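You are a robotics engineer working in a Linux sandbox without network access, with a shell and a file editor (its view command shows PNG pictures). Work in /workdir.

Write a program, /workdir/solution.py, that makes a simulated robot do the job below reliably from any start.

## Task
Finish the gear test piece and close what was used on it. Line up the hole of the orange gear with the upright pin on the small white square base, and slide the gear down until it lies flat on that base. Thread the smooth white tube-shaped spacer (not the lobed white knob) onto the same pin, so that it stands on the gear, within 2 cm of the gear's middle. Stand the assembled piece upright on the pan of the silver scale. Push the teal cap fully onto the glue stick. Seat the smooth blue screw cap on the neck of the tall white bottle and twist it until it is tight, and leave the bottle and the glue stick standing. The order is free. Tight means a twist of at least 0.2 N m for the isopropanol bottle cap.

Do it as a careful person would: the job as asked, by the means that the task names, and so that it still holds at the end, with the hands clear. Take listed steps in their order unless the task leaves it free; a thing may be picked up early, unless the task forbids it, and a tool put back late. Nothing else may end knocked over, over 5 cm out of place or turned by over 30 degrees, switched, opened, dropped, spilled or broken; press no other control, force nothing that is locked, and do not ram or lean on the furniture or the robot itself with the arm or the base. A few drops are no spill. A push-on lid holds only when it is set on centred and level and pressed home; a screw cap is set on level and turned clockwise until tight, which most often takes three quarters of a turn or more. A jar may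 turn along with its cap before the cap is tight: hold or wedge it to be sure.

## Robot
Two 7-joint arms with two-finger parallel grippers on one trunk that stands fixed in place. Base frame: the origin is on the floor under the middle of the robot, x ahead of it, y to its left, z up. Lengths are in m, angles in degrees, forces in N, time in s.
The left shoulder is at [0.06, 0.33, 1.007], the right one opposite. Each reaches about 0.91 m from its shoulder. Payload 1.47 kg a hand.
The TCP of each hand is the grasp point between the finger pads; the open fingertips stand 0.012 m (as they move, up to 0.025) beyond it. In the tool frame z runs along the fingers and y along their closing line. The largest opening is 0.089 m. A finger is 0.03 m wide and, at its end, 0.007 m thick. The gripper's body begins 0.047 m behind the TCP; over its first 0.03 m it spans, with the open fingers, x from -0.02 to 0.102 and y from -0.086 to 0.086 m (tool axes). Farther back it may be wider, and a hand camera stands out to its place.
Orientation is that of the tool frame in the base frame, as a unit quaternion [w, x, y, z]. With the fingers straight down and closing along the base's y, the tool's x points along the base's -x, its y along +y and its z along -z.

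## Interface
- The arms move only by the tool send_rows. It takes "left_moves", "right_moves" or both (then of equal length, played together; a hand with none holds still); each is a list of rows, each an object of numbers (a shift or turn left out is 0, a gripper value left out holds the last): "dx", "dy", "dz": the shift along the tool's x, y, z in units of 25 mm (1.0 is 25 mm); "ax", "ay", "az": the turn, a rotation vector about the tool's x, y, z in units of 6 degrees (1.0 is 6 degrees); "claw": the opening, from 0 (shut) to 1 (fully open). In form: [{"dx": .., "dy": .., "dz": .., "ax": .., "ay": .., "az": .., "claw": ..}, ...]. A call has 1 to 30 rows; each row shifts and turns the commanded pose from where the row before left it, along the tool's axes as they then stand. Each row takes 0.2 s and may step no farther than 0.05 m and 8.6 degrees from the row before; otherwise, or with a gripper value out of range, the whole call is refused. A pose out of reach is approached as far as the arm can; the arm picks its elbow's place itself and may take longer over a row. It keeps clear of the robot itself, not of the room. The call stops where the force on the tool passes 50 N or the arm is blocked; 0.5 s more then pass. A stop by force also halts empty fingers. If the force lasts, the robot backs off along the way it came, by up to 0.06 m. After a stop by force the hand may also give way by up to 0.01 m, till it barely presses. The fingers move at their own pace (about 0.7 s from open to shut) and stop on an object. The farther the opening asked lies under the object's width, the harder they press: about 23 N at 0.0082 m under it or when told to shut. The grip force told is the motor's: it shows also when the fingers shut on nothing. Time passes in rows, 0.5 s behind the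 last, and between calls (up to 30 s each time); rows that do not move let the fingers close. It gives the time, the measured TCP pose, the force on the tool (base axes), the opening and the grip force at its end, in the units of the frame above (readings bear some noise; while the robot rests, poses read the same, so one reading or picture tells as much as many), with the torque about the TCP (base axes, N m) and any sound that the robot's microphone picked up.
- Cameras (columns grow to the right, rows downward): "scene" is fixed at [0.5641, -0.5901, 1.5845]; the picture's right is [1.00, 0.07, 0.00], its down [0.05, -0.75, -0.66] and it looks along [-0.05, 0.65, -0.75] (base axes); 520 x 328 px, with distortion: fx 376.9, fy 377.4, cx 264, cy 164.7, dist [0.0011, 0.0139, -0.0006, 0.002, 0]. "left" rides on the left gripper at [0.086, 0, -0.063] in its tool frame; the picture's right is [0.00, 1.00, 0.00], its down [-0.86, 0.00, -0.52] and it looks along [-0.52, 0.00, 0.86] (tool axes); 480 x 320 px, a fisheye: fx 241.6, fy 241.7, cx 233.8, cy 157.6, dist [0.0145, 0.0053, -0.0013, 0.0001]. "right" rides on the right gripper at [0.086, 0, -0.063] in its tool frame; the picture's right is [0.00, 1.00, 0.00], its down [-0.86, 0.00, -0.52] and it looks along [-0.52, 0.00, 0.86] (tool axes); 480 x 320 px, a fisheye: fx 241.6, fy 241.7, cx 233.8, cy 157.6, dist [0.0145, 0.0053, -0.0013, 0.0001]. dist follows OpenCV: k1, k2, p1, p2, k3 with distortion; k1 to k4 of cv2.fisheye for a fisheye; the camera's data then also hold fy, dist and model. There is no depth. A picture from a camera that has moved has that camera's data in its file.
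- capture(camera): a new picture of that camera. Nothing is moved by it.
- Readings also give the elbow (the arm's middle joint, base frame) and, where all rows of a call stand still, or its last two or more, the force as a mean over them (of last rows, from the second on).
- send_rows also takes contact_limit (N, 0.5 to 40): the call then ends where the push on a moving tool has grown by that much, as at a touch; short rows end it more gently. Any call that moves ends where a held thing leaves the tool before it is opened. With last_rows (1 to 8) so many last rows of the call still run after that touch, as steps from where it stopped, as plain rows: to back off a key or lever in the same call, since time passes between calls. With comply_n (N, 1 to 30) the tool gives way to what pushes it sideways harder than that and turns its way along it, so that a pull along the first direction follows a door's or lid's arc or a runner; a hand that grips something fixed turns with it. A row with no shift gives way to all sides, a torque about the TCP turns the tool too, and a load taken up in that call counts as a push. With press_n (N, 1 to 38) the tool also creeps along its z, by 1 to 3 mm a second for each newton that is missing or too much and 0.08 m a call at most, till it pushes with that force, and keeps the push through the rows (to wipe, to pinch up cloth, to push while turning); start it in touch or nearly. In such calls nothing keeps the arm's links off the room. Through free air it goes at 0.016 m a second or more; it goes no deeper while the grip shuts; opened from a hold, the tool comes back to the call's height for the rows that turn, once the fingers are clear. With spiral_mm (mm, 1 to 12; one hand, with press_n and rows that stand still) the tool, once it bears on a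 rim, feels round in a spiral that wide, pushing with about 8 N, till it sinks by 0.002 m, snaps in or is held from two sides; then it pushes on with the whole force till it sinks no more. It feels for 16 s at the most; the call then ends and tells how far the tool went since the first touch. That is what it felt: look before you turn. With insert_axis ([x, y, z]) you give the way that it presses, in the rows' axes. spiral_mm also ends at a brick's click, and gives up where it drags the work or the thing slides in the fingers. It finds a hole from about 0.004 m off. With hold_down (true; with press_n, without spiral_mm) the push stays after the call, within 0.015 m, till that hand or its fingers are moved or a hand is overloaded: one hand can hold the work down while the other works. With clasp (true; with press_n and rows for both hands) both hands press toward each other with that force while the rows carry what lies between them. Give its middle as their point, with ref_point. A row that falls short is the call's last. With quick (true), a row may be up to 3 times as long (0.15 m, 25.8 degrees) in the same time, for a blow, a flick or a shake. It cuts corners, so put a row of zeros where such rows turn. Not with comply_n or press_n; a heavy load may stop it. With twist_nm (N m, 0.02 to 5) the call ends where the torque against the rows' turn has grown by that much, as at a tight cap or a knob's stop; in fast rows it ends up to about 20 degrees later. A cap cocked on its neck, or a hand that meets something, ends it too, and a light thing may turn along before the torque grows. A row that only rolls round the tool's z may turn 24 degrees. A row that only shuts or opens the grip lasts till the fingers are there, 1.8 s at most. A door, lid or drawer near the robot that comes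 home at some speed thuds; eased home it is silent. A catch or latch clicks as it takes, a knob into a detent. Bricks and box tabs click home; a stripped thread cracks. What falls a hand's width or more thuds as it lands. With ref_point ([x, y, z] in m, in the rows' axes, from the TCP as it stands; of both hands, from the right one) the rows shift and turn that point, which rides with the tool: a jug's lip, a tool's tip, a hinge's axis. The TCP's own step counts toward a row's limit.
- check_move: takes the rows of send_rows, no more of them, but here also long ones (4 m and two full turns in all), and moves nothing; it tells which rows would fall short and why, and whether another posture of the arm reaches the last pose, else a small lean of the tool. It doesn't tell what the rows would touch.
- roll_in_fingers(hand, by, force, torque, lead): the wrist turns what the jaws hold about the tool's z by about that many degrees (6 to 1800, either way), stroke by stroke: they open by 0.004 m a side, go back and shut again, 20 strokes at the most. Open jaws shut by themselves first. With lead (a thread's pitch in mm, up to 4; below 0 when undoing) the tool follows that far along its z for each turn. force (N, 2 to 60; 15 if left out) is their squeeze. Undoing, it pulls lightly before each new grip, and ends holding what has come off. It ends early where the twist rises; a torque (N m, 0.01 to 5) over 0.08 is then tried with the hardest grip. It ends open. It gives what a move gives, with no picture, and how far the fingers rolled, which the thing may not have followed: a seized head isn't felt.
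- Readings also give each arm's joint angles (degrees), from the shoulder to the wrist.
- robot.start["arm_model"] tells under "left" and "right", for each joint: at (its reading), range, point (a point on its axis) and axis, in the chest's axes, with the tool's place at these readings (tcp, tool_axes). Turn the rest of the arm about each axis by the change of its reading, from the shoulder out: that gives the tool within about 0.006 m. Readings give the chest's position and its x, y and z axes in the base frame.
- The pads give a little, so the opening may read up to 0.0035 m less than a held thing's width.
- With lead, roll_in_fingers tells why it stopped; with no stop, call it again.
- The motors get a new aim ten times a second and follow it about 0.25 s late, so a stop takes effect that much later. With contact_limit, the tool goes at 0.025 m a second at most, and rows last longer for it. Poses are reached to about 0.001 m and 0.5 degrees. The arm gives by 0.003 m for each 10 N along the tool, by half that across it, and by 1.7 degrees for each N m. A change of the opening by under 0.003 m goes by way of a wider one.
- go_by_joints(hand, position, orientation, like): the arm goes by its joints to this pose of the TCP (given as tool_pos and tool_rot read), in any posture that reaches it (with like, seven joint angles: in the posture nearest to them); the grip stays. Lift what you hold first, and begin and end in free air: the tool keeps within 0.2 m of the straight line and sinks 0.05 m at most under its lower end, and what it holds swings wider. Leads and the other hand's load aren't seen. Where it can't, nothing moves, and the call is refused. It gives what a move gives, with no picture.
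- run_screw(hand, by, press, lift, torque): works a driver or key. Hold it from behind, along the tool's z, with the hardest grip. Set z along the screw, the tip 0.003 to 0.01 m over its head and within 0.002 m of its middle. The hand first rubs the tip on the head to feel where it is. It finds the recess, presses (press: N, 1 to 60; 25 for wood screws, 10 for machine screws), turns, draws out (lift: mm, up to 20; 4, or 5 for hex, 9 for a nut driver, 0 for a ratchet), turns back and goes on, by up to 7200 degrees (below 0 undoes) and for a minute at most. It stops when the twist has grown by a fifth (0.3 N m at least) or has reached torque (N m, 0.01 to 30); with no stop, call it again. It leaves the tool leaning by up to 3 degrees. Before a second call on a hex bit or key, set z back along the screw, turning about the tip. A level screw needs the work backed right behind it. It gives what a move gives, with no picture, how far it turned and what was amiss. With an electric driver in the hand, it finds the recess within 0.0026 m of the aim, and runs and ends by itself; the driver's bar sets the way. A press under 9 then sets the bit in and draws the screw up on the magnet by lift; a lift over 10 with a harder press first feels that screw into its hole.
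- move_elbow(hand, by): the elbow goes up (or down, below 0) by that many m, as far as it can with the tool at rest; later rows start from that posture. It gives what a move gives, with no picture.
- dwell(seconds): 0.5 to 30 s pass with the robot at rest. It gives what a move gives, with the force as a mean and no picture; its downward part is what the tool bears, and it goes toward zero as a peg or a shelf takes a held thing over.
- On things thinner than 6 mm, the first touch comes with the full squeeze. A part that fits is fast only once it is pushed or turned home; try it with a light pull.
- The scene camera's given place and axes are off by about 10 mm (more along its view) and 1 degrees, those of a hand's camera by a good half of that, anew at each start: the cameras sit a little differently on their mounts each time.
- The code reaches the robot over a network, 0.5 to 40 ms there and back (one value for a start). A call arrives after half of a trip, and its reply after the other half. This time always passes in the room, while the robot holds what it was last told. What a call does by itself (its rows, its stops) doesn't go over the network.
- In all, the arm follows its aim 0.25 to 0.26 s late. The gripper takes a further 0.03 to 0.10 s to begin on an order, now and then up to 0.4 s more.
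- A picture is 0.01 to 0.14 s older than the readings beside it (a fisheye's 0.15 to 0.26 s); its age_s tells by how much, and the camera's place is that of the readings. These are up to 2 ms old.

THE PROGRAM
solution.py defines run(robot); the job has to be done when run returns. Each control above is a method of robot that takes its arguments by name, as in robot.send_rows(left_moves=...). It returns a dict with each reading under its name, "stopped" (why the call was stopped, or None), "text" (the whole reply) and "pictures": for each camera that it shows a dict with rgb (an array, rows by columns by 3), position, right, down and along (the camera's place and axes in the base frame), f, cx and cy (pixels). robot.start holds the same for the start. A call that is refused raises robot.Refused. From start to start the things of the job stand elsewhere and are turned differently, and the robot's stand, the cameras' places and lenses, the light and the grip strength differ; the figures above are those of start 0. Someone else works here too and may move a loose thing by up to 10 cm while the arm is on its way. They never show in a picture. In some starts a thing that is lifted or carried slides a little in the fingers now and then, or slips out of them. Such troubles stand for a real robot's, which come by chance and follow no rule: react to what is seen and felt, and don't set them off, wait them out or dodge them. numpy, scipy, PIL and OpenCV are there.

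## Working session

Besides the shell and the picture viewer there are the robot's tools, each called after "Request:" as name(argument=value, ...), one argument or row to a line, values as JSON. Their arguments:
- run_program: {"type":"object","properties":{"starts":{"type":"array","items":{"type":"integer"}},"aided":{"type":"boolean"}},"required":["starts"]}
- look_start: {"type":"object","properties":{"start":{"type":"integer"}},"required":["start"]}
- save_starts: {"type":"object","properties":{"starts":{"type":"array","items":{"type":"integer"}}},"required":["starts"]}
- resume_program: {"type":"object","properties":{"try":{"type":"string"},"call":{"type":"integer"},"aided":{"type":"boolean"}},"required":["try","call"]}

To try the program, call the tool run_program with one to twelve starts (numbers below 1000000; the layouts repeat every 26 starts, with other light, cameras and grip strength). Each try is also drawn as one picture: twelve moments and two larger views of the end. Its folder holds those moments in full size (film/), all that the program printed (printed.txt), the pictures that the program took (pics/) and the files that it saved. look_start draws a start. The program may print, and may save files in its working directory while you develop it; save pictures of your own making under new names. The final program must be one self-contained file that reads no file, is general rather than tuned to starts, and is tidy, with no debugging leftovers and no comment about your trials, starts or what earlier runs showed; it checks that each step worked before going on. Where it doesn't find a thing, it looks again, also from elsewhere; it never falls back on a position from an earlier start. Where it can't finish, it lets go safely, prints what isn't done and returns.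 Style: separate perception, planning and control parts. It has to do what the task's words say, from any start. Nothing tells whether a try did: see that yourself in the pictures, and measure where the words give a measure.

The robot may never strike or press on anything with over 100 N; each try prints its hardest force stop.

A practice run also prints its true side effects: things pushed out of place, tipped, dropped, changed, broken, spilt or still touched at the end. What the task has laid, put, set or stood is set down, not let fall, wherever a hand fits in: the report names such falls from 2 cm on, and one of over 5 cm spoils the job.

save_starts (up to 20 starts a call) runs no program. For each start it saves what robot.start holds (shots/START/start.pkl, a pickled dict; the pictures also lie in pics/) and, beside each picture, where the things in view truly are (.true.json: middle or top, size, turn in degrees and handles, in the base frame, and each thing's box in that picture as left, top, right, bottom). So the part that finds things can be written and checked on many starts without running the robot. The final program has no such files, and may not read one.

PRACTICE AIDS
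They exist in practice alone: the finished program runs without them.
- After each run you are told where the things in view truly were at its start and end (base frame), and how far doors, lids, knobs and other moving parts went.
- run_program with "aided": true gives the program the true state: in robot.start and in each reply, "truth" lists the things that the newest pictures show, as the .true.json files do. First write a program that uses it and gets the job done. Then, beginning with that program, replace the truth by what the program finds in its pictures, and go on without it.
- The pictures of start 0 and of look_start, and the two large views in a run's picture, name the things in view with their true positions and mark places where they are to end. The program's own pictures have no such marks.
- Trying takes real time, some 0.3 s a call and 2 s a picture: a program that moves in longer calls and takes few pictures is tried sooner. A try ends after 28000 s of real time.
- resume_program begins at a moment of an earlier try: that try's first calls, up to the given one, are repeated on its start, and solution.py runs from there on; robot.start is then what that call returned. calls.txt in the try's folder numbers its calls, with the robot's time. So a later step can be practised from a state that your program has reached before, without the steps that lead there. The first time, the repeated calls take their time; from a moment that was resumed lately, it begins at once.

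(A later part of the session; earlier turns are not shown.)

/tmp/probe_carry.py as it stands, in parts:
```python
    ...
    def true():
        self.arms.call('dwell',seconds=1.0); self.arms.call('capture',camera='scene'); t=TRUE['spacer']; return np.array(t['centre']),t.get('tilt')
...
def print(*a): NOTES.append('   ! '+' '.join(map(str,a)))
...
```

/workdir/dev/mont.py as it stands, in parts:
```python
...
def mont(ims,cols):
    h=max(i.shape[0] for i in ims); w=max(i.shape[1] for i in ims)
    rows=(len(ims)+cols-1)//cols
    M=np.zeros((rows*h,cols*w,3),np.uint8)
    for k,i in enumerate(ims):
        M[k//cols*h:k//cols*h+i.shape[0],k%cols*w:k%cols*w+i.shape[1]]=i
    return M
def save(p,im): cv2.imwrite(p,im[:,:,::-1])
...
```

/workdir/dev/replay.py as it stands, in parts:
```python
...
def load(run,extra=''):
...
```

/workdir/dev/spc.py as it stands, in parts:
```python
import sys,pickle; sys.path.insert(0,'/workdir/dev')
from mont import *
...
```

```bash
cd /workdir; grep -n "^class \|^def \|    def " src/p1_see.py; sed -n '/^class Scene/,/^class Bench/p' src/p1_see.py
```

```text
29:def camera_axes(picture):
34:def tool_frame_of(picture):
40:def ramp(values, start, end):
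44:def area_around(point, reach):
48:def level_grid(cell, height, area=WORK_AREA):
53:def read(image, pixels, interpolation=cv2.INTER_LINEAR):
58:class View:
61:    def __init__(self, hand, picture, opening):
70:    def correct(self, mount):
75:    def project(self, points):
84:    def without(self, mask, solids):
94:    def open_pixels(self):
108:    def tones(self):
114:    def classes(self):
130:    def steepness(self, points):
135:def bench_texture(view, grid):
145:def matched_rays(views, height, levels):
168:def calibrate(views):
174:    def apply(values):
180:    def misfits(values, matches, tolerance):
203:def colour_map(views, colour, grid):
213:class Bench:
216:    def __init__(self, scene, views):
230:    def cell(self, points):
234:    def clutter_distance(self, points):
237:    def is_under(self, point):
241:    def spots(self, margin):
247:class Edge:
255:class Look:
267:def rim(radius, height, mix, faces=ALL_ROUND, count=40):
271:def rounded_rectangle(sides, corner, height, mix):
281:def teeth(root, tip, count, height, mix):
327:def look_of(name, seated=False):
332:def askew_look(name, lean):
347:def colour_candidates(look, views, floor, area, count=4):
366:class OutlineFit:
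369:    def __init__(self, look, views, covers=()):
379:    def samples(self, foot, yaw):
394:    def contrast(self, view, pixels, normals, mixes, span):
402:    def coarse(self, foot, shifts):
416:    def edge_offsets(self, view, pixels, normals, mixes):
426:    def fine(self, foot, yaw, free_height=False):
455:def outline_tangents(points):
463:def shift_grid(reach, step, *directions):
468:def solid(name, foot):
474:def measure(look, foot, views, reach, covers=()):
480:def measure_load(load, view):
504:def patchiness(cap, middle, outward, views):
521:def with_closed_top(askew, views):
528:class Cameras:
531:    def __init__(self):
535:    def view(self, hand, picture, opening):
541:    def calibrate(self, views):
553:class Scene:
556:    def __init__(self, height):
564:    def top(self, name):
567:    def middle(self, name):
570:    def beside(self, name, points):
578:    def distance(self, name, points):
587:    def away_from_scale(self, point):
594:    def ground(self, point):
599:    def pan(self):
604:    def seat(self, part):
608:    def seated(self, part):
612:    def pile(self, name):
617:    def move(self, name, place):
625:    def covers(self, name):
630:    def locate(self, name, view, covers=()):
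635:    def credit(self, name, foot):
644:    def grounds(self, name, near):
654:    def find(self, name, views, near):
672:    def find_askew(self, name, views, near, attitudes):
687:    def is_upside_down(self, name, view):
691:    def recognise(self, name, views, near=None):
class Scene:
    """Where the things stand, which of them sit on each other, and which are in a hand."""

    def __init__(self, height):
        self.height = height
        self.bench = None
        self.places = {}
        self.carried = set()
        self.confirmed = {}
        self.refuted = {name: [] for name in SHAPES}

    def top(self, name):
        return self.places[name].foot[2] + SHAPES[name].height

    def middle(self, name):
        return self.places[name].foot + UP * SHAPES[name].height / 2

    def beside(self, name, points):
        """How far the points lie outside the thing's footprint."""
        place = self.places[name]
        if name not in RECTANGLES:
            return level_distance(points, place.foot) - SHAPES[name].radius
        local = (points - place.foot) @ yaw_turn(place.yaw)
        return np.max(np.abs(local[..., :2]) - np.array(RECTANGLES[name]) / 2, axis=-1)

    def distance(self, name, points):
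        """How far the points lie from the thing; the pin counts as wide as the spacer."""
        foot, beside = self.places[name].foot, self.beside(name, points)
        above = points[..., 2] - self.top(name)
        if name != "axle":
            return np.maximum(beside, above)
        return np.minimum(np.maximum(beside, points[..., 2] - foot[2] - BASE_HEIGHT),
                          np.maximum(level_distance(points, foot) - SHAPES["spacer"].radius, above))

    def away_from_scale(self, point):
        """The level direction in which the point lies from the scale's rim."""
        turn = yaw_turn(self.places["scale"].yaw)
        local = ((point - self.places["scale"].foot) @ turn)[:2]
        half = np.array(SCALE_SIDES) / 2 - SCALE_CORNER
        return turn[:, :2] @ unit(local - np.clip(local, -half, half))

    def ground(self, point):
        """The point of the bench, or of the scale's pan, that lies under this one."""
        on_pan = "scale" in self.places and self.beside("scale", point) < 0
        return np.array([*point[:2], self.top("scale") if on_pan else self.height])

    def pan(self):
        """The middle of the scale's pan; the display takes up the end that faces the robot."""
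        foot, length = self.places["scale"].foot, heading(self.places["scale"].yaw)
        return self.ground(foot + PAN_OFFSET * np.sign(length @ foot) * length)

    def seat(self, part):
        carrier, height = SEATS[part]
        return self.places[carrier].foot + UP * height

    def seated(self, part):
        return (part in SEATS and part in self.places and SEATS[part][0] in self.places
                and np.linalg.norm(self.places[part].foot - self.seat(part)) < 0.005)

    def pile(self, name):
        """The thing with all that it sits on or carries, from the bottom up."""
        bottom = SEATS[name][0] if self.seated(name) else name
        return [bottom] + [part for part in SEATS if SEATS[part][0] == bottom and self.seated(part)]

    def move(self, name, place):
        """Note where a thing has been put or seen from close by; its pile goes with it."""
        shift = place.foot - self.places[name].foot
        for other in self.pile(name):
            self.confirmed[other] = self.places[other].foot + shift
            self.places[other] = replace(self.places[other], foot=self.confirmed[other])
        self.places[name] = place

    def covers(self, name):
        """Solids that hide some of the thing from above."""
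        pile = self.pile(name)
        return [solid(part, self.places[part].foot) for part in pile[pile.index(name) + 1:]]

    def locate(self, name, view, covers=()):
        """The thing's place in a view, near where it is thought to be, and the fit's quality."""
        return measure(look_of(name, self.seated(name)), self.places[name].foot, [view], 0.008,
                       [*self.covers(name), *covers])

    def credit(self, name, foot):
        """A find counts less where the thing does not belong or a closer look has shown nothing."""
        doubts = sum(level_distance(foot, refuted) < 0.007 for refuted in self.refuted[name])
        if self.bench and name != "scale" and self.bench.clutter_distance(foot) == 0:
            doubts += 1
        if name not in (*PIECE, "scale") and self.ground(foot)[2] > self.height:
            doubts += 1
        return 0.4 ** doubts

    def grounds(self, name, near):
        """The (height, area) of each ground on which to seek it, anywhere or near a point."""
        if name == "scale":
            return [(self.height, WORK_AREA)]
        anywhere = near is None
        grounds = [(self.height, WITHIN_REACH if anywhere else area_around(near, SEARCH_RADIUS))]
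        if "scale" in self.places and (anywhere or self.beside("scale", near) < SEARCH_RADIUS / 2):
            grounds.append((self.top("scale"), area_around(self.places["scale"].foot, 0.11)))
        return grounds

    def find(self, name, views, near):
        """The thing's likeliest place, loose or seated, or None."""
        lifts = [0.0, SEATS[name][1]] if name in SEATS else [0.0]
        best = (0.1, None)
        for (ground, area), lift in product(self.grounds(name, near), lifts):
            for score, foot in colour_candidates(LOOKS[name], views, ground + lift, area):
                if name != "scale" and abs(self.ground(foot)[2] - ground) > 0.001:
                    continue
                score = min(score, 1.0) * self.credit(name, foot)
                if score > max(best[0], 0.2):
                    place, quality = measure(look_of(name, lift > 0), foot, views,
                                             0.015 if name == "scale" else 0.005)
                    if quality > LEAST_FIT.get(name, GOOD_FIT) and score * quality > best[0]:
                        best = (score * quality, place)
                if best[0] > 0.7:
                    return best[1]
        return best[1]

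    def find_askew(self, name, views, near, attitudes):
        """The part in one of these attitudes, each a lean and a height of its middle, or None."""
        bench, area = self.grounds(name, near)[0]
        shifts, best = shift_grid(0.008, 0.002, *np.eye(3)[:2]), (ASKEW_FIT, None)
        for lean, height in attitudes:
            look = askew_look(name, lean)
            fit = OutlineFit(look, views)
            for score, middle in colour_candidates(look, views, bench + height, area, 5):
                if min(score, 0.7) * self.credit(name, middle) < 0.3:
                    continue
                place, quality = fit.fine(*fit.coarse(middle, shifts), free_height=True)
                if quality > best[0] and len(list(fit.samples(place.foot, place.yaw))) > 1:
                    best = (quality, Askew(name, place.foot, place.yaw, lean))
        return with_closed_top(best[1], views) if best[1] and name in CAPS else best[1]

    def is_upside_down(self, name, view):
        return (name in CAPS and not self.seated(name)
                and patchiness(name, self.middle(name), UP, [view]) > OPEN_FROM_ABOVE)

    def recognise(self, name, views, near=None):
        """Find the thing anew, and what sat on it, from the top down; False if one is missing."""
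        pile, found = self.pile(name), {}
        for sought in reversed(pile[pile.index(name):]):
            found[sought] = place = self.find(sought, views, near)
            if place is None:
                return False
            ground = self.ground(place.foot)
            if sought in SEATS and place.foot[2] > ground[2] + 0.003:
                carrier = SEATS[sought][0]
                if sought == "spacer":
                    seat, covers = ground + UP * BASE_HEIGHT, [solid(sought, place.foot)]
                    found["gear"], quality = measure(look_of("gear", seated=True), seat, views,
                                                     0.002, covers)
                    if quality < FAIR_FIT:
                        return False
                covers = [solid(part, place.foot) for part, place in found.items()]
                beneath, _ = measure(look_of(carrier), ground, views, 0.002, covers)
                found[carrier] = Place(ground, beneath.yaw)
                break
        self.places.update(found)
        return True
```

```bash
cd /workdir; ls runs/062_start530067/pics | grep png | head -40; cat dev/mont.py; cat dev/build.sh; ls dev
```

```text
000_left.png
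000_right.png
000_scene.png
003_left.png
005_right.png
009_left.png
011_right.png
014_left.png
017_right.png
020_left.png
022_right.png
026_left.png
028_right.png
032_left.png
034_right.png
037_left.png
040_right.png
047_right.png
050_right.png
061_right.png
065_right.png
068_right.png
081_right.png
088_left.png
091_left.png
098_left.png
102_left.png
105_left.png
114_left.png
121_right.png
124_right.png
138_left.png
142_left.png
148_right.png
151_right.png
167_right.png
170_right.png
174_right.png
179_left.png
181_right.png
import sys,pickle,cv2,numpy as np
def mont(ims,cols):
    h=max(i.shape[0] for i in ims); w=max(i.shape[1] for i in ims)
    rows=(len(ims)+cols-1)//cols
    M=np.zeros((rows*h,cols*w,3),np.uint8)
    for k,i in enumerate(ims):
        M[k//cols*h:k//cols*h+i.shape[0],k%cols*w:k%cols*w+i.shape[1]]=i
    return M
def save(p,im): cv2.imwrite(p,im[:,:,::-1])
if __name__=='__main__':
    cam=sys.argv[1]; a=list(map(int,sys.argv[2].split(','))); sc=float(sys.argv[3]); cols=int(sys.argv[4])
    ims=[]
    for s in a:
        st=pickle.load(open(f'shots/{s}/start.pkl','rb'))
        for c in cam.split(','):
            im=cv2.resize(st['pictures'][c]['rgb'],None,fx=sc,fy=sc,interpolation=cv2.INTER_CUBIC)
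            cv2.putText(im,str(s),(5,20),0,0.7,(255,255,0),2)
            ims.append(im)
    save(sys.argv[5],mont(ims,cols))
#!/bin/sh
cd /workdir/src
if [ "$1" = final ]; then cat p0_head.py p1_see.py p2_plan.py p3_ctrl.py p4_job.py > ../solution.py
else cat p0_head.py p1_see.py p2_plan.py p3_ctrl.py p4_job.py dev_wrap.py > ../solution.py; fi
python -c "import ast;ast.parse(open('/workdir/solution.py').read())"; python -m pyflakes ../solution.py 2>/dev/null; wc -l ../solution.py
base.py
build.sh
cache.py
cal.py
cal2.py
cams.py
col.py
crops.py
e1.py
e2.py
e3.py
e4.py
e5.py
e6.py
e7.py
el.py
elbow.py
ends.py
ends2.py
fault.sh
feat.py
fin.py
find_all.py
fit_b.py
fit_b2.py
lowleg.py
margin.py
mont.py
mount.py
moved.py
mp.py
n.py
off.py
ov.py
ovl.py
parked.py
parked2.py
pics.py
pk.py
pk2.py
pk3.py
pk4.py
poses.py
replay.py
routes.py
scenes.py
sel.py
slips.py
spc.py
sv.py
swings.py
swiv.py
t1.py
t10.py
t11.py
t12.py
t13.py
t14.py
t15.py
t2.py
t20.py
t21.py
t22.py
t23.py
t3.py
t4.py
t5.py
t6.py
t7.py
t8.py
t9.py
tab.py
tumble.sh
tw.py
```

```bash
cd /workdir/dev; cat > /tmp/m1.py <<'E'
import sys,glob; sys.path.insert(0,'/workdir/dev'); from mont import *
d='/workdir/runs/062_start530067/pics/'
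fs=sorted(f for f in glob.glob(d+'*.png') if 120<int(f.split('/')[-1][:3])<=182)
ims=[]
for f in fs:
    im=cv2.imread(f)[:,:,::-1].copy(); cv2.putText(im,f.split('/')[-1],(5,20),0,.6,(255,255,0),2); ims.append(im)
save('/tmp/m.png',mont(ims,4))
E
python /tmp/m1.py; cat replay.py; cat fault.sh; cat ../src/dev_wrap.py; grep -n "def holds" -A12 ../src/p3_ctrl.py; grep -n "BASE_SIDE\|BASE_HEIGHT" ../src/p0_head.py; sed -n 1,110p ../src/p0_head.py
```

```text
import sys,pickle,os,numpy as np
def load(run,extra=''):
    g={'__name__':'sol'}; import types; m=types.ModuleType('sol'); sys.modules['sol']=m
    exec(compile(open('/workdir/solution.py').read()+extra,'solution','exec'),m.__dict__)
    s,l=pickle.load(open(f'/workdir/runs/{run}/log.pkl','rb'))
    class R:
        start=s; i=0
        class Refused(Exception): pass
        def __getattr__(r,n):
            def f(**k):
                e=l[r.i]; r.i+=1
                if e[0]!=n: print('diverged',r.i,n,e[0]); raise SystemExit
                return e[2]
            return f
    os.chdir('/tmp'); return m,R()
#!/bin/bash
cd /workdir; dev/build.sh; echo "FAULT='$1'" >> solution.py; cat src/dev_fault.py >> solution.py; python -m py_compile solution.py

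# ---- development wrapper
import pickle as _pk, traceback as _tb, sys as _sys
np.set_printoptions(precision=2,suppress=True,linewidth=200)
TN={'printed gear':'gear','printed spacer':'spacer','printed test axle':'axle','glue stick':'glue stick','glue stick cap':'glue cap','isopropanol bottle':'bottle','isopropanol bottle cap':'bottle cap','kitchen scale pan':'scale'}
TRUE={}; ROBOT=[]; LOG=[]; NOTES=[]
def note(*a,loud=False):
    NOTES.append('   # '+' '.join(map(str,a)))
    if loud: _pr(len(LOG),*a)
def _truth(r):
    t=r.get('truth') or []
    for x in (t if isinstance(t,list) else t['things']):
        if x['name'] in TN and not(x['name']=='printed gear' and (x['size'][0]<.045 or x['centre'][0]>.84)): TRUE[TN[x['name']]]=x
class _Spy:
    def __init__(s,r): s.r=r; s.start=r.start; s.Refused=r.Refused; _truth(r.start)
    def __getattr__(s,n):
        def f(**k):
            fr=_sys._getframe(1); st=[]
            while fr: st.append(fr.f_code.co_name); fr=fr.f_back
            st=[x for x in st[::-1] if x not in('call','play','<lambda>','<listcomp>','<module>')]; st=st[st.index('_main')+2:] if '_main' in st else st
            r=getattr(s.r,n)(**k); _truth(r); LOG.append((n,k,r,st))
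            hs=[h for h in HANDS if h+'_moves' in k]
            line=f"{len(LOG)} {n} {'/'.join(st)} "+str({a:b for a,b in k.items() if 'moves' not in a} or '')
            if n=='send_rows':
                for h in hs: line+=f" | {h[0]} t{r['clock']} {r[h+'_tool_pos']} F{r[h+'_force']} Tz{r[h+'_wrist_torque'][2]} w{r[h+'_width']} j7 {r[h+'_joint angles'][6]}"
                line+=f" {r.get('heard') or ''} {r['stopped'] or ''}"
            if n=='check_move': line+=r['text'][:300]
            if n!='dwell' or 'twist' in st: NOTES.append(line+(str([r[h+'_wrist_torque'] for h in HANDS]) if n=='dwell' else ''))
            return r
        return f
_ml=measure_load
def measure_load(load,view):
    n=_ml(load,view); t=TRUE.get(load.name); raw=_ml(replace(load,seen=None),view).seen
    tt=((np.r_[t['centre'][:2],t['foot_top_z'][0]]-view.tool_point)@view.tool_axes-load.foot)*1e3 if t else ''
    note('in hand',load.name,'first' if load.seen is None else 'later',None if raw is None else (raw-(load.foot if load.seen is None else load.seen))*1e3,'true',tt,loud=raw is None or (load.seen is not None and n.foot is not load.foot))
    return n
_me=measure
def measure(look,foot,views,reach,covers=()):
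    name=[k for k in LOOKS if LOOKS[k].rings is look.rings][0]
    p,q=_me(look,foot,views,reach,covers); note('measure',name,len(views),f'q {q:.2f}',(p.foot*1e3).round(1),(p.foot-foot)[:2]*1e3,loud=reach==.008 and q<.5)
    return p,q
_fa=Scene.find_askew
def _fa2(s,n,v,a,at):
    r=_fa(s,n,v,a,at); t=TRUE.get(n)
    note('askew',n,r and ((r.middle*1e3).round(),round(r.yaw),r.lean),t and (t['centre'],t.get('tilt'),t['yaw']),loud=True); return r
Scene.find_askew=_fa2
_pa=patchiness
def patchiness(c,m,o,v):
    r=_pa(c,m,o,v); note('patchy',c,round(r,3),loud=o[2]>.5 and .075<r<.2); return r
_pr=print
def print(*a):
    NOTES.append('   ! '+' '.join(map(str,a)))
    if not str(a[0]).startswith('Done'): _pr(len(LOG),*[str(x)[:110 if 'Trouble:' in str(x)[:9] else 2000] for x in a])
_real=run
def _main(r): _real(r)
def run(robot):
    spy=_Spy(robot); ROBOT.append(spy)
    try: _main(spy)
    except Exception: print(_tb.format_exc()[-900:])
    finally:
        _pk.dump((robot.start,LOG),open('log.pkl','wb')); open('notes.txt','w').write('\n'.join(NOTES)+'\n')
139:    def holds(self, hand, width):
140-        return abs(self.opening(hand) - width) < 0.004 and self.readings[f"{hand}_finger_force"] > 5
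141-
142-    def wind(self, hand, angle):
143-        """Roll the tool clockwise about its fingers."""
144-        self.play({hand: [{"az": angle / ROW_TURN}]})
145-
146-    def twist(self, hand):
147-        """The torque about the vertical between the hand and what it holds."""
148-        samples = [self.call("dwell", seconds=0.5)[f"{hand}_wrist_torque"][2] for _ in range(3)]
149-        return abs(np.mean(samples))
150-
151-
46:BASE_SIDE, BASE_HEIGHT = 0.060, 0.007
48:RECTANGLES = {"axle": (BASE_SIDE, BASE_SIDE), "scale": SCALE_SIDES}
53:    "gear": ("axle", BASE_HEIGHT),
54:    "spacer": ("axle", BASE_HEIGHT + SHAPES["gear"].height),
"""Finish the gear test piece, stand it on the scale, cap the glue stick and the bottle.

Perception finds the things in the hand cameras' pictures, planning chooses hands, grasps
and routes, control moves the arms, and the job strings the checked steps together.
Lengths are in m, angles in degrees, forces in N.
"""
from dataclasses import dataclass, replace
from functools import cached_property, lru_cache, partial
from itertools import combinations, product

import cv2
import numpy as np
from scipy import ndimage
from scipy.optimize import least_squares
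from scipy.spatial.transform import Rotation

# --------------------------------------------------------------------------------------
# Common ground: the things of the job and a little geometry
# --------------------------------------------------------------------------------------

HANDS, SIDES = ("left", "right"), {"left": 1, "right": -1}
UP = np.array([0.0, 0.0, 1.0])
NOMINAL_BENCH_HEIGHT = 0.76
FULL_OPENING = 0.089


@dataclass(frozen=True)
class Shape:
    """A thing's size, and how wide it is and how far above its foot the fingers take it."""
    radius: float
    height: float
    grip_width: float = 0.0
    grip_above: float = 0.0


SHAPES = {
    "gear": Shape(0.027, 0.016, 0.053, 0.003),
    "spacer": Shape(0.015, 0.025, 0.030, 0.006),
    "axle": Shape(0.042, 0.045, 0.060, 0.0012),
    "glue cap": Shape(0.0125, 0.028, 0.025, 0.008),
    "glue stick": Shape(0.0125, 0.087, 0.025, 0.040),
    "bottle cap": Shape(0.017, 0.016, 0.034, 0.003),
    "bottle": Shape(0.035, 0.183, 0.029, 0.168),
    "scale": Shape(0.139, 0.018),
}
BASE_SIDE, BASE_HEIGHT = 0.060, 0.007
SCALE_SIDES, SCALE_CORNER, PAN_OFFSET = (0.22, 0.17), 0.025, 0.018
RECTANGLES = {"axle": (BASE_SIDE, BASE_SIDE), "scale": SCALE_SIDES}
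PIECE, CAPS = ("axle", "gear", "spacer"), ("glue cap", "bottle cap")

# Each part's carrier, and the height of the part's foot over the carrier's when it is home.
SEATS = {
    "gear": ("axle", BASE_HEIGHT),
    "spacer": ("axle", BASE_HEIGHT + SHAPES["gear"].height),
    "glue cap": ("glue stick", 0.068),
    "bottle cap": ("bottle", 0.172),
}

# How a part may come to rest after a slip, as its lean and the height of its middle: loose,
# or, for the spacer, on the pin while the piece leans on the scale's rim.
LOOSE_ATTITUDES = {
    "spacer": ((90.0, 0.015), (72.0, 0.019), (45.0, 0.0195), (30.0, 0.018), (15.0, 0.016),
               (0.0, 0.0355)),
    "glue cap": ((90.0, 0.0125),),
    "bottle cap": ((90.0, 0.017),),
}
PINNED_ATTITUDES = {"spacer": ((15.0, 0.043), (23.0, 0.046), (31.0, 0.048))}
LYING_LEAN, UPSIDE_DOWN = 60.0, 180.0


class Trouble(Exception):
    """A step did not go as planned and may be tried again."""


@dataclass(frozen=True)
class Place:
    """Where a thing stands: the middle of its foot, and its turn about the vertical."""
    foot: np.ndarray
    yaw: float = 0.0


@dataclass(frozen=True)
class Askew:
    """A part out of its upright stand: its middle, and whither and how far its top leans."""
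    name: str
    middle: np.ndarray
    yaw: float
    lean: float

    def height_after(self, turn):
        """How high its middle is over its lowest point once it is turned so far towards upright."""
        shape, lean = SHAPES[self.name], np.radians(self.lean - abs(turn))
        return shape.radius * abs(np.sin(lean)) + shape.height / 2 * abs(np.cos(lean))

    def width_in(self, grasp):
        """How far apart it keeps the jaws; they meet its ends if it lies along their line."""
        along = abs(grasp.axes[:, 1] @ heading(self.yaw)) * np.sin(np.radians(self.lean))
        return SHAPES[self.name].height if along > 0.8 else SHAPES[self.name].grip_width


@dataclass(frozen=True)
class Pose:
    """A tool pose with level jaws: fingers down, turned by yaw, tilted towards the camera."""
    point: np.ndarray
    yaw: float
    tilt: float = 0.0

    @cached_property
    def axes(self):
        return Rotation.from_euler("ZY", [self.yaw, 180.0 + self.tilt], degrees=True).as_matrix()
```

View /tmp/m.png

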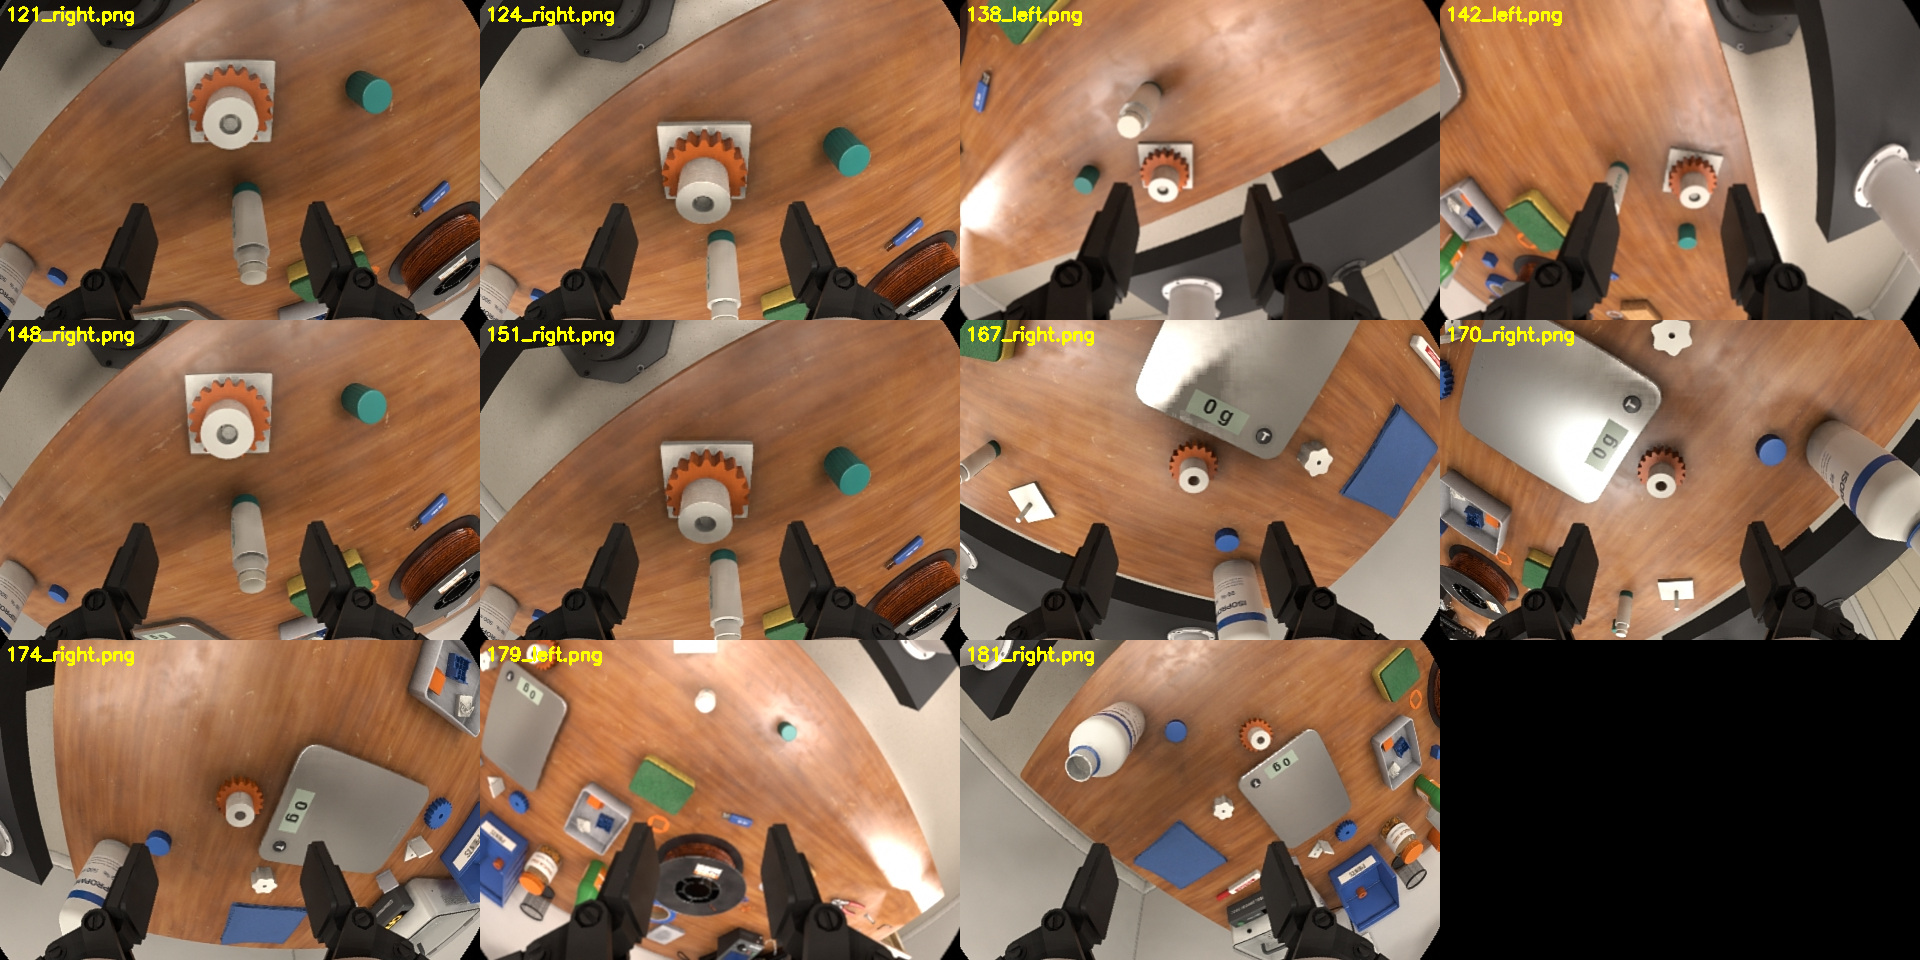

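```bash
cd /workdir; dev/build.sh; cat src/dev_fault.py; python - <<'E'
import json,glob
f=sorted(glob.glob('/workdir/shots/*/pics/*scene*.true.json')+glob.glob('/workdir/shots/*/*scene*.true.json'))[0]
t=json.load(open(f)); t=t if isinstance(t,list) else t['things']
for x in t:
    if any(k in x['name'] for k in('gear','axle','spacer')): print(x)
E
grep -h "shut_on" runs/060*/notes.txt | grep -o "w0.0[56][0-9]*" | sort | uniq -c; sed -n 1,150p src/p3_ctrl.py
```

```text
2074 ../solution.py

# ---- development only: drop a load on purpose, to practise the recovery
_go=Skills.go; _done=[]
def _go2(self,hand,route):
    load=self.loads[hand]
    if load and load.name==FAULT and not _done and len(route)>2:
        rng=np.random.default_rng(int(abs(self.start['left_tool_pos'][0])*1e4)+int(self.start['pictures']['left']['rgb'].sum()))
        P=[a.towards(b,s) for a,b in zip(route[:2],route[1:3]) for s in np.linspace(0,1,60)]
        if FAULT=='axle':
            d=rng.uniform(-.004,.048); k=next((i for i,p in enumerate(P) if self.scene.beside('scale',load.place_at(p).foot)<d),None)
        else: d=k=int(rng.uniform(10,119))
        if k is not None:
            _done.append(1); note('FAULT',d,loud=True)
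            _go(self,hand,[route[0]]+([route[1]] if k>=60 else [])+[P[k]])
            self.arms.set_opening(hand,SHAPES[FAULT].grip_width+.008); raise Trouble('dropped on purpose')
    _go(self,hand,route)
Skills.go=_go2
_att=Job.attempt
def _att2(self,step,things): return _att(self,step,things) if FAULT in things else True
Job.attempt=_att2
{'name': 'printed gear', 'centre': [0.572, 0.132, 0.768], 'size': [0.053, 0.05, 0.016], 'yaw': 91.0, 'tilt': 0, 'foot_top_z': [0.76, 0.776], 'box': [288, 150, 307, 168]}
{'name': 'test axle foot', 'top': [0.624, -0.076, 0.767], 'size': [0.06, 0.06], 'yaw': -74.0}
{'name': 'printed spacer', 'centre': [0.447, 0.176, 0.772], 'size': [0.03, 0.029, 0.025], 'yaw': 162.0, 'tilt': 0, 'foot_top_z': [0.76, 0.785], 'box': [251, 138, 261, 151]}
{'name': 'printed test axle', 'centre': [0.624, -0.076, 0.782], 'size': [0.06, 0.06, 0.045], 'yaw': -74.0, 'tilt': 0, 'foot_top_z': [0.76, 0.805], 'box': [301, 210, 330, 235]}
      1 w0.0518
      1 w0.052
      1 w0.0522
      2 w0.0524
      1 w0.0525
      2 w0.0527
      2 w0.0529
      2 w0.053
      2 w0.0598
      3 w0.0599
      2 w0.06
      3 w0.0601
      2 w0.0602
      3 w0.0603
# --------------------------------------------------------------------------------------
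# Control: rows for the arms, gentle contact, the fingers and the cameras
# --------------------------------------------------------------------------------------

ROW_SHIFT, ROW_TURN, ROWS_PER_CALL = 0.025, 6.0, 29
STILL = {"dx": 0.0}
TOUCH = 4.0
USUAL_POSTURE = [0.0, -32.0, -28.0, 119.0, -14.0, 90.0, -25.0]


class Arms:
    """Moves the hands through poses and reads them back."""

    def __init__(self, robot):
        self.robot = robot
        self.readings = robot.start
        self.corrections = {}
        for hand in HANDS:
            self.align(hand, robot.start["pictures"][hand])

    def call(self, control, **arguments):
        try:
            reply = getattr(self.robot, control)(**arguments)
        except self.robot.Refused as refusal:
            raise Trouble(f"{control} was refused: {refusal}") from refusal
        if "left_tool_pos" in reply:
            self.readings = reply
        return reply

    def read_frame(self, hand):
        turn = Rotation.from_quat(np.roll(self.readings[f"{hand}_tool_rot"], -1))
        return np.array(self.readings[f"{hand}_tool_pos"]), turn.as_matrix()

    def align(self, hand, picture):
        """Count the tool's pose from now on in the frame in which the pictures are placed."""
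        point, axes = self.read_frame(hand)
        seen_point, seen_axes = tool_frame_of(picture)
        self.corrections[hand] = (seen_point - point, seen_axes @ axes.T)

    def frame(self, hand):
        (point, axes), (shift, turn) = self.read_frame(hand), self.corrections[hand]
        return point + shift, turn @ axes

    def pose(self, hand):
        point, axes = self.frame(hand)
        yaw, tilt = np.degrees(np.arctan2([-axes[0, 1], axes[2, 0]], [axes[1, 1], -axes[2, 2]]))
        return unwound(hand, Pose(point, yaw, tilt))

    def opening(self, hand):
        return self.readings[f"{hand}_width"]

    def picture(self, hand):
        self.call("dwell", seconds=0.5)
        picture = self.call("capture", camera=hand)["pictures"][hand]
        self.align(hand, picture)
        return picture

    def rows(self, hand, waypoints, step=0.035):
        point, axes = self.frame(hand)
        start, rows = self.pose(hand), []
        for goal in (unwound(hand, waypoint) for waypoint in waypoints):
            turn = np.hypot(goal.yaw - start.yaw, goal.tilt - start.tilt)
            count = int(max(np.linalg.norm(goal.point - start.point) / step, turn / 7.5)) + 1
            for pose in (start.towards(goal, (k + 1) / count) for k in range(count)):
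                shift = (pose.point - point) @ axes / ROW_SHIFT
                roll = Rotation.from_matrix(axes.T @ pose.axes).as_rotvec(degrees=True) / ROW_TURN
                rows.append(dict(zip(("dx", "dy", "dz", "ax", "ay", "az"),
                                     map(float, (*shift, *roll)))))
                point, axes = pose.point, pose.axes
            start = goal
        return rows

    def play(self, rows_by_hand, **options):
        """Send the rows of one or both hands; returns why they were stopped, or None."""
        count = max(map(len, rows_by_hand.values()))
        for first in range(0, count, ROWS_PER_CALL):
            size = min(ROWS_PER_CALL, count - first) + 1
            moves = {f"{hand}_moves": (rows[first:first + size - 1] + [STILL] * size)[:size]
                     for hand, rows in rows_by_hand.items()}
            stopped = self.call("send_rows", **moves, **options)["stopped"]
            if stopped:
                return stopped
        return None

    def move(self, routes, step=0.035):
        """Take each hand along its waypoints through free air."""
        stopped = self.play({hand: self.rows(hand, route, step) for hand, route in routes.items()})
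        if stopped:
            raise Trouble(f"the move was stopped: {stopped}")
        for hand, route in routes.items():
            if np.linalg.norm(self.pose(hand).point - route[-1].point) > 0.01:
                raise Trouble(f"the {hand} hand fell short of its aim")

    def is_tangled(self, hand):
        """Whether the wrist has flipped over or is wound a turn too far, or a joint at its stop."""
        angles = np.array(self.readings[f"{hand}_joint angles"])
        low, high = np.transpose(self.robot.start["arm_model"][hand]["range"])
        winding = angles[6] - SIDES[hand] * (spin(hand, self.pose(hand)) - 180.0)
        return angles[5] < 0 or abs(winding) > 180 or np.min([angles - low, high - angles]) < 8

    def has_drifted(self, hand):
        """Whether a parked arm's elbow has wandered far from its usual place."""
        return np.abs(np.subtract(self.readings[f"{hand}_joint angles"], USUAL_POSTURE)).max() > 30

    def swing_to(self, hand, pose):
        """Go to the pose by the joints, into the arm's usual posture."""
        turn = np.roll(Rotation.from_matrix(pose.axes).as_quat(), 1)
        self.call("go_by_joints", hand=hand, position=pose.point.tolist(),
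                  orientation=turn.tolist(), like=USUAL_POSTURE)

    def can_follow(self, hand, route):
        rows = self.rows(hand, route, step=0.2)
        merged = self.call("check_move", **{f"{hand}_moves": rows[:30]})
        return len(rows) <= 30 and not any("fall short" in key for key in merged)

    def settle(self, hand, pose):
        """Work off the last millimetre that a move leaves."""
        for _ in range(5):
            error = pose.point - self.pose(hand).point
            if np.linalg.norm(error[:2]) < 0.0004 and abs(error[2]) < 0.0007:
                return
            self.move({hand: [pose.shifted(-0.2 * error)]})

    def feel_towards(self, hand, pose):
        """Go slowly until the pose or a touch; returns whether it touched."""
        return bool(self.play({hand: self.rows(hand, [pose], 0.003)}, contact_limit=TOUCH))

    def height_over(self, hand, pose):
        return self.pose(hand).point[2] - pose.point[2]

    def press(self, hand, force):
        """Push along the fingers for a moment; returns the sounds that were heard."""
        self.play({hand: [STILL] * 10}, press_n=force)
        return str(self.readings.get("heard", ""))

    def set_opening(self, hand, opening):
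        self.call("send_rows", **{f"{hand}_moves": [{"claw": float(opening / FULL_OPENING)}]})

    def holds(self, hand, width):
        return abs(self.opening(hand) - width) < 0.004 and self.readings[f"{hand}_finger_force"] > 5

    def wind(self, hand, angle):
        """Roll the tool clockwise about its fingers."""
        self.play({hand: [{"az": angle / ROW_TURN}]})

    def twist(self, hand):
        """The torque about the vertical between the hand and what it holds."""
        samples = [self.call("dwell", seconds=0.5)[f"{hand}_wrist_torque"][2] for _ in range(3)]
        return abs(np.mean(samples))
```

Request:
run_program(
  starts=[530067],
)

```text
start 530067: the program ran to its end; ended at 370 s after 271 calls; force stops 0; side effects: none; picture: runs/063_start530067/film.png
truly, at the start (base frame, m): printed gear middle [0.357, -0.059, 0.768], turned 46.0 degrees; test axle foot top [0.363, 0.187, 0.767], turned 150.0 degrees; printed spacer middle [0.336, 0.017, 0.772], turned 40.0 degrees; printed test axle middle [0.363, 0.187, 0.782], turned 150.0 degrees; kitchen scale pan top [0.708, -0.1, 0.778], turned -90.0 degrees; glue stick middle [0.443, 0.156, 0.803], turned -55.0 degrees; isopropanol bottle middle [0.384, -0.254, 0.851], turned -177.0 degrees; glue stick cap middle [0.4, 0.28, 0.774], turned -90.0 degrees; sponge middle [0.6, 0.19, 0.776]; usb stick middle [0.575, 0.34, 0.764], turned -70.0 degrees; isopropanol bottle cap middle [0.45, -0.2, 0.768], turned -90.0 degrees; peeled brim middle [0.685, 0.235, 0.76], turned -162.0 degrees; slipped failed print middle [0.71, 0.112, 0.774], turned -90.0 degrees
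truly, at the end (base frame, m): printed gear middle [0.706, -0.099, 0.794], turned -133.0 degrees; test axle foot top [0.706, -0.099, 0.785], turned 20.0 degrees; printed spacer middle [0.708, -0.099, 0.814], turned -100.0 degrees; printed test axle middle [0.706, -0.099, 0.8], turned 20.0 degrees; kitchen scale pan top [0.708, -0.1, 0.778], turned -90.0 degrees; glue stick middle [0.445, 0.155, 0.803], turned -55.0 degrees; isopropanol bottle middle [0.385, -0.253, 0.851], turned 171.0 degrees; isopropanol bottle cap middle [0.385, -0.253, 0.939], turned 95.0 degrees; sanding block middle [0.585, 0.52, 0.775], turned -95.0 degrees
truly, parts that move: kitchen scale tare button slides from 0 (shut) to 2 (open) mm: -0 at the start, -0 to -0 on the way, -0 at the end
147 in hand glue cap later [ 0.37 -0.02 -3.7 ] true 
186 patchy bottle cap 0.081
201 in hand bottle cap later [-0.2  -0.08 -2.68] true
```

```bash
cd /workdir; cat > solution.py <<'E'
def run(robot):
    s = robot.start
    print(s.get("text", "")[:1500])
    for x in (s.get("truth") or []):
        if any(k in x["name"] for k in ("gear", "axle", "spacer")): print(x)
    r = robot.capture(camera="right")
    r = robot.capture(camera="scene")
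    t = r.get("truth") or []
    for x in (t if isinstance(t, list) else t["things"]):
        if any(k in x["name"] for k in ("printed gear", "axle", "spacer")): print(x)
E
```

```text
(no output)
```

Request:
resume_program(
  try="062_start530067",
  call=136,
  aided=true,
)

```text
start 530067: the program ran to its end; ended at 197 s after 2 calls; force stops 0; side effects: axle stand is still touched; picture: runs/064_start530067/film.png
truly, at the start (base frame, m): printed gear middle [0.357, -0.059, 0.768], turned 46.0 degrees; test axle foot top [0.363, 0.187, 0.767], turned 150.0 degrees; printed spacer middle [0.336, 0.017, 0.772], turned 40.0 degrees; printed test axle middle [0.363, 0.187, 0.782], turned 150.0 degrees; kitchen scale pan top [0.708, -0.1, 0.778], turned -90.0 degrees; glue stick middle [0.443, 0.156, 0.803], turned -55.0 degrees; isopropanol bottle middle [0.384, -0.254, 0.851], turned -177.0 degrees; glue stick cap middle [0.4, 0.28, 0.774], turned -90.0 degrees; sponge middle [0.6, 0.19, 0.776]; usb stick middle [0.575, 0.34, 0.764], turned -70.0 degrees; isopropanol bottle cap middle [0.45, -0.2, 0.768], turned -90.0 degrees; peeled brim middle [0.685, 0.235, 0.76], turned -162.0 degrees; slipped failed print middle [0.71, 0.112, 0.774], turned -90.0 degrees
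truly, at the end (base frame, m): printed gear middle [0.363, 0.188, 0.776], turned -12.0 degrees; test axle foot top [0.363, 0.188, 0.767], turned 150.0 degrees; printed spacer middle [0.362, 0.187, 0.796], turned 31.0 degrees; printed test axle middle [0.363, 0.188, 0.782], turned 150.0 degrees; kitchen scale pan top [0.708, -0.1, 0.778], turned -90.0 degrees; glue stick middle [0.443, 0.156, 0.803], turned -55.0 degrees; isopropanol bottle middle [0.384, -0.254, 0.851], turned -177.0 degrees; glue stick cap middle [0.4, 0.28, 0.774], turned -90.0 degrees; sponge middle [0.6, 0.19, 0.776]; usb stick middle [0.575, 0.34, 0.764], turned -70.0 degrees; peeled brim middle [0.685, 0.235, 0.76], turned -162.0 degrees; slipped failed print middle [0.71, 0.112, 0.774], turned -90.0 degrees; torn failed print middle [0.75, 0.148, 0.773], turned -78.0 degrees; scrap tray middle [0.75, 0.13, 0.777], turned 0.0 degrees; isopropanol bottle cap middle [0.45, -0.2, 0.768], turned -90.0 degrees; sanding block middle [0.585, 0.52, 0.775], turned -95.0 degrees
truly, parts that move: kitchen scale tare button slides from 0 (shut) to 2 (open) mm: -0 at the start, -0 to -0 on the way, -0 at the end
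clock: 196.9
left_tool_pos: [0.3124, 0.5537, 1.1091]
left_tool_rot: [-0.001, 1.0, -0.003, 0.0]
left_force: [-0.3, 0.1, -0.9]
left_mean force: [-0.19, 0.14, 0.01]
left_wrist_torque: [0.04, 0.03, 0.0]
left_width: 0.0479
left_finger_force: 0.0
left_joint angles: [4.4, -33.4, -31.9, 118.3, -17.0, 90.9, -23.8]
left_elbow: [-0.0632, 0.367, 1.2739]
right_tool_pos: [0.3639, 0.1873, 0.7814]
right_tool_rot: [0.003, 0.26, 0.966, -0.001]
right_force: [-0.4, 0.6, -0.2]
right_mean force: [0.19, -0.09, 0.76]
right_wrist_torque: [0.02, -0.01, -0.02]
right_width: 0.0601
right_finger_force: 19.2
right_joint angles: [77.6, 40.1, -21.7, 94.9, 18.1, 48.5, -101.4]
right_elbow: [0.1241, -0.1129, 1.2038]
right joints allow a turn about the tool's z of: [300.0, -110.0]
chest position: [0.0, 0.0, 1.0068]
chest axes: [[1.0, 0.0, 0.0], [0.0, 1.0, 0.0], [0.0, 0.0, 1.0]]
{'name': 'printed gear', 'centre': [0.363, 0.188, 0.776], 'size': [0.053, 0.05, 0.016], 'yaw': -12.0, 'tilt': 0, 'foot_top_z': [0.768, 0.784]}
{'name': 'test axle foot', 'top': [0.363, 0.188, 0.767], 'size': [0.06, 0.06], 'yaw': 150.0}
{'name': 'printed spacer', 'centre': [0.362, 0.187, 0.796], 'size': [0.03, 0.029, 0.025], 'yaw': 31.0, 'tilt': 0, 'foot_top_z': [0.784, 0.809]}
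{'name': 'printed test axle', 'centre': [0.363, 0.188, 0.782], 'size': [0.06, 0.06, 0.045], 'yaw': 150.0, 'tilt': 0, 'foot_top_z': [0.76, 0.805]}
{'name': 'printed gear', 'centre': [0.363, 0.188, 0.776], 'size': [0.053, 0.05, 0.016], 'yaw': -12.0, 'tilt': 0, 'foot_top_z': [0.768, 0.784]}
{'name': 'test axle foot', 'top': [0.363, 0.188, 0.767], 'size': [0.06, 0.06], 'yaw': 150.0}
{'name': 'printed spacer', 'centre': [0.362, 0.187, 0.796], 'size': [0.03, 0.029, 0.025], 'yaw': 31.0, 'tilt': 0, 'foot_top_z': [0.784, 0.809]}
{'name': 'printed test axle', 'centre': [0.363, 0.188, 0.782], 'size': [0.06, 0.06, 0.045], 'yaw': 150.0, 'tilt': 0, 'foot_top_z': [0.76, 0.805]}
```

Request:
resume_program(
  try="062_start530067",
  call=137,
  aided=true,
)

```text
start 530067: the program ran to its end; ended at 204 s after 2 calls; force stops 0; side effects: axle stand is still touched; picture: runs/065_start530067/film.png
truly, at the start (base frame, m): printed gear middle [0.357, -0.059, 0.768], turned 46.0 degrees; test axle foot top [0.363, 0.187, 0.767], turned 150.0 degrees; printed spacer middle [0.336, 0.017, 0.772], turned 40.0 degrees; printed test axle middle [0.363, 0.187, 0.782], turned 150.0 degrees; kitchen scale pan top [0.708, -0.1, 0.778], turned -90.0 degrees; glue stick middle [0.443, 0.156, 0.803], turned -55.0 degrees; isopropanol bottle middle [0.384, -0.254, 0.851], turned -177.0 degrees; glue stick cap middle [0.4, 0.28, 0.774], turned -90.0 degrees; sponge middle [0.6, 0.19, 0.776]; usb stick middle [0.575, 0.34, 0.764], turned -70.0 degrees; isopropanol bottle cap middle [0.45, -0.2, 0.768], turned -90.0 degrees; peeled brim middle [0.685, 0.235, 0.76], turned -162.0 degrees; slipped failed print middle [0.71, 0.112, 0.774], turned -90.0 degrees
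truly, at the end (base frame, m): printed gear middle [0.567, -0.106, 0.826], turned -111.0 degrees; test axle foot top [0.567, -0.106, 0.817], turned 51.0 degrees; printed spacer middle [0.566, -0.105, 0.847], turned -68.0 degrees; printed test axle middle [0.567, -0.106, 0.833], turned 51.0 degrees; kitchen scale pan top [0.708, -0.1, 0.778], turned -90.0 degrees; glue stick middle [0.443, 0.156, 0.803], turned -55.0 degrees; isopropanol bottle middle [0.384, -0.254, 0.851], turned -177.0 degrees; kitchen scale tare button middle [0.604, -0.155, 0.779], slid to -0.0 (shut 0.0, open 0.002); kitchen scale middle [0.69, -0.1, 0.769], turned -90.0 degrees; printed knob middle [0.61, -0.23, 0.772], turned 12.0 degrees; isopropanol bottle cap middle [0.45, -0.2, 0.768], turned -90.0 degrees; slipped failed print middle [0.71, 0.112, 0.774], turned -90.0 degrees; cleaning cloth middle [0.665, -0.385, 0.763], its own corners [[0.584, -0.314, 0.761], [0.583, -0.32, 0.763], [0.587, -0.319, 0.764], [0.591, -0.316, 0.766]], 27% lying open; printed bracket middle [0.865, -0.13, 0.78], turned -56.0 degrees; sponge middle [0.6, 0.19, 0.776]; printed bracket middle [0.855, -0.21, 0.78], turned -39.0 degrees
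truly, parts that move: kitchen scale tare button slides from 0 (shut) to 2 (open) mm: -0 at the start, -0 to -0 on the way, -0 at the end
clock: 203.6
left_tool_pos: [0.3124, 0.5537, 1.1091]
left_tool_rot: [-0.001, 1.0, -0.003, 0.0]
left_force: [-0.3, 0.1, -0.9]
left_wrist_torque: [-0.02, 0.02, 0.0]
left_width: 0.0483
left_finger_force: 0.1
left_joint angles: [4.4, -33.5, -31.9, 118.3, -17.0, 90.9, -23.8]
left_elbow: [-0.062, 0.3661, 1.2756]
right_tool_pos: [0.5662, -0.1069, 0.8343]
right_tool_rot: [0.0, 0.903, 0.429, 0.0]
right_force: [0.3, -0.1, -0.2]
right_wrist_torque: [-0.03, 0.02, -0.03]
right_width: 0.0602
right_finger_force: 18.9
right_joint angles: [63.6, 33.5, -45.8, 105.7, 29.6, 53.4, -46.5]
right_elbow: [0.1781, -0.1738, 1.2301]
right joints allow a turn about the tool's z of: [240.0, -140.0]
chest position: [0.0, 0.0, 1.0068]
chest axes: [[1.0, 0.0, 0.0], [0.0, 1.0, 0.0], [0.0, 0.0, 1.0]]
{'name': 'printed gear', 'centre': [0.567, -0.106, 0.826], 'size': [0.053, 0.05, 0.016], 'yaw': -111.0, 'tilt': 0, 'foot_top_z': [0.818, 0.834]}
{'name': 'test axle foot', 'top': [0.567, -0.106, 0.817], 'size': [0.06, 0.06], 'yaw': 51.0}
{'name': 'printed spacer', 'centre': [0.566, -0.105, 0.847], 'size': [0.03, 0.029, 0.025], 'yaw': -68.0, 'tilt': 0, 'foot_top_z': [0.834, 0.859]}
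{'name': 'printed test axle', 'centre': [0.567, -0.106, 0.833], 'size': [0.06, 0.06, 0.045], 'yaw': 51.0, 'tilt': 0, 'foot_top_z': [0.81, 0.855]}
{'name': 'printed gear', 'centre': [0.567, -0.106, 0.826], 'size': [0.053, 0.05, 0.016], 'yaw': -111.0, 'tilt': 0, 'foot_top_z': [0.818, 0.834]}
{'name': 'test axle foot', 'top': [0.567, -0.106, 0.817], 'size': [0.06, 0.06], 'yaw': 51.0}
{'name': 'printed spacer', 'centre': [0.566, -0.105, 0.847], 'size': [0.03, 0.029, 0.025], 'yaw': -68.0, 'tilt': 0, 'foot_top_z': [0.834, 0.859]}
{'name': 'printed test axle', 'centre': [0.567, -0.106, 0.833], 'size': [0.06, 0.06, 0.045], 'yaw': 51.0, 'tilt': 0, 'foot_top_z': [0.81, 0.855]}
```

```bash
cd /workdir; grep -h "left the tool" runs/0[45]*/notes.txt runs/060*/notes.txt | grep -o " w0.05[0-9]*" | sort | uniq -c; cat > solution.py <<'E'
def run(robot):
    def go(rows, **k):
        return robot.send_rows(right_moves=rows, **k)
    def z(name):
        t = robot.capture(camera="right").get("truth") or []
        t = t if isinstance(t, list) else t["things"]
        return [x["centre"][2] for x in t if x["name"] == name and x["centre"][0] < .5]
    for w in (0.0575, 0.0565, 0.0555, 0.055, 0.054):
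        r = go([{"claw": 0.075 / 0.089}])
        r = go([{"claw": w / 0.089}])
        print(w, "on the base", r["right_width"], r["right_finger_force"])
    for w in (0.0565, 0.0555, 0.055, 0.054):
        go([{"claw": 0.075 / 0.089}])
        go([{"dz": -0.4}, {"dx": 0}])
        r = go([{"claw": w / 0.089}])
        print(w, "at the gear", r["right_width"], r["right_finger_force"])
        r = go([{"dz": -0.3}, {"dx": 0}])
        print("   lifted", r["right_width"], r["right_finger_force"], z("printed gear"))
        go([{"dz": 0.3}, {"dx": 0}])
        go([{"claw": 0.075 / 0.089}])
        go([{"dz": 0.4}, {"dx": 0}])
E
```

```text
      4  w0.0552
      1  w0.0553
      1  w0.0555
```

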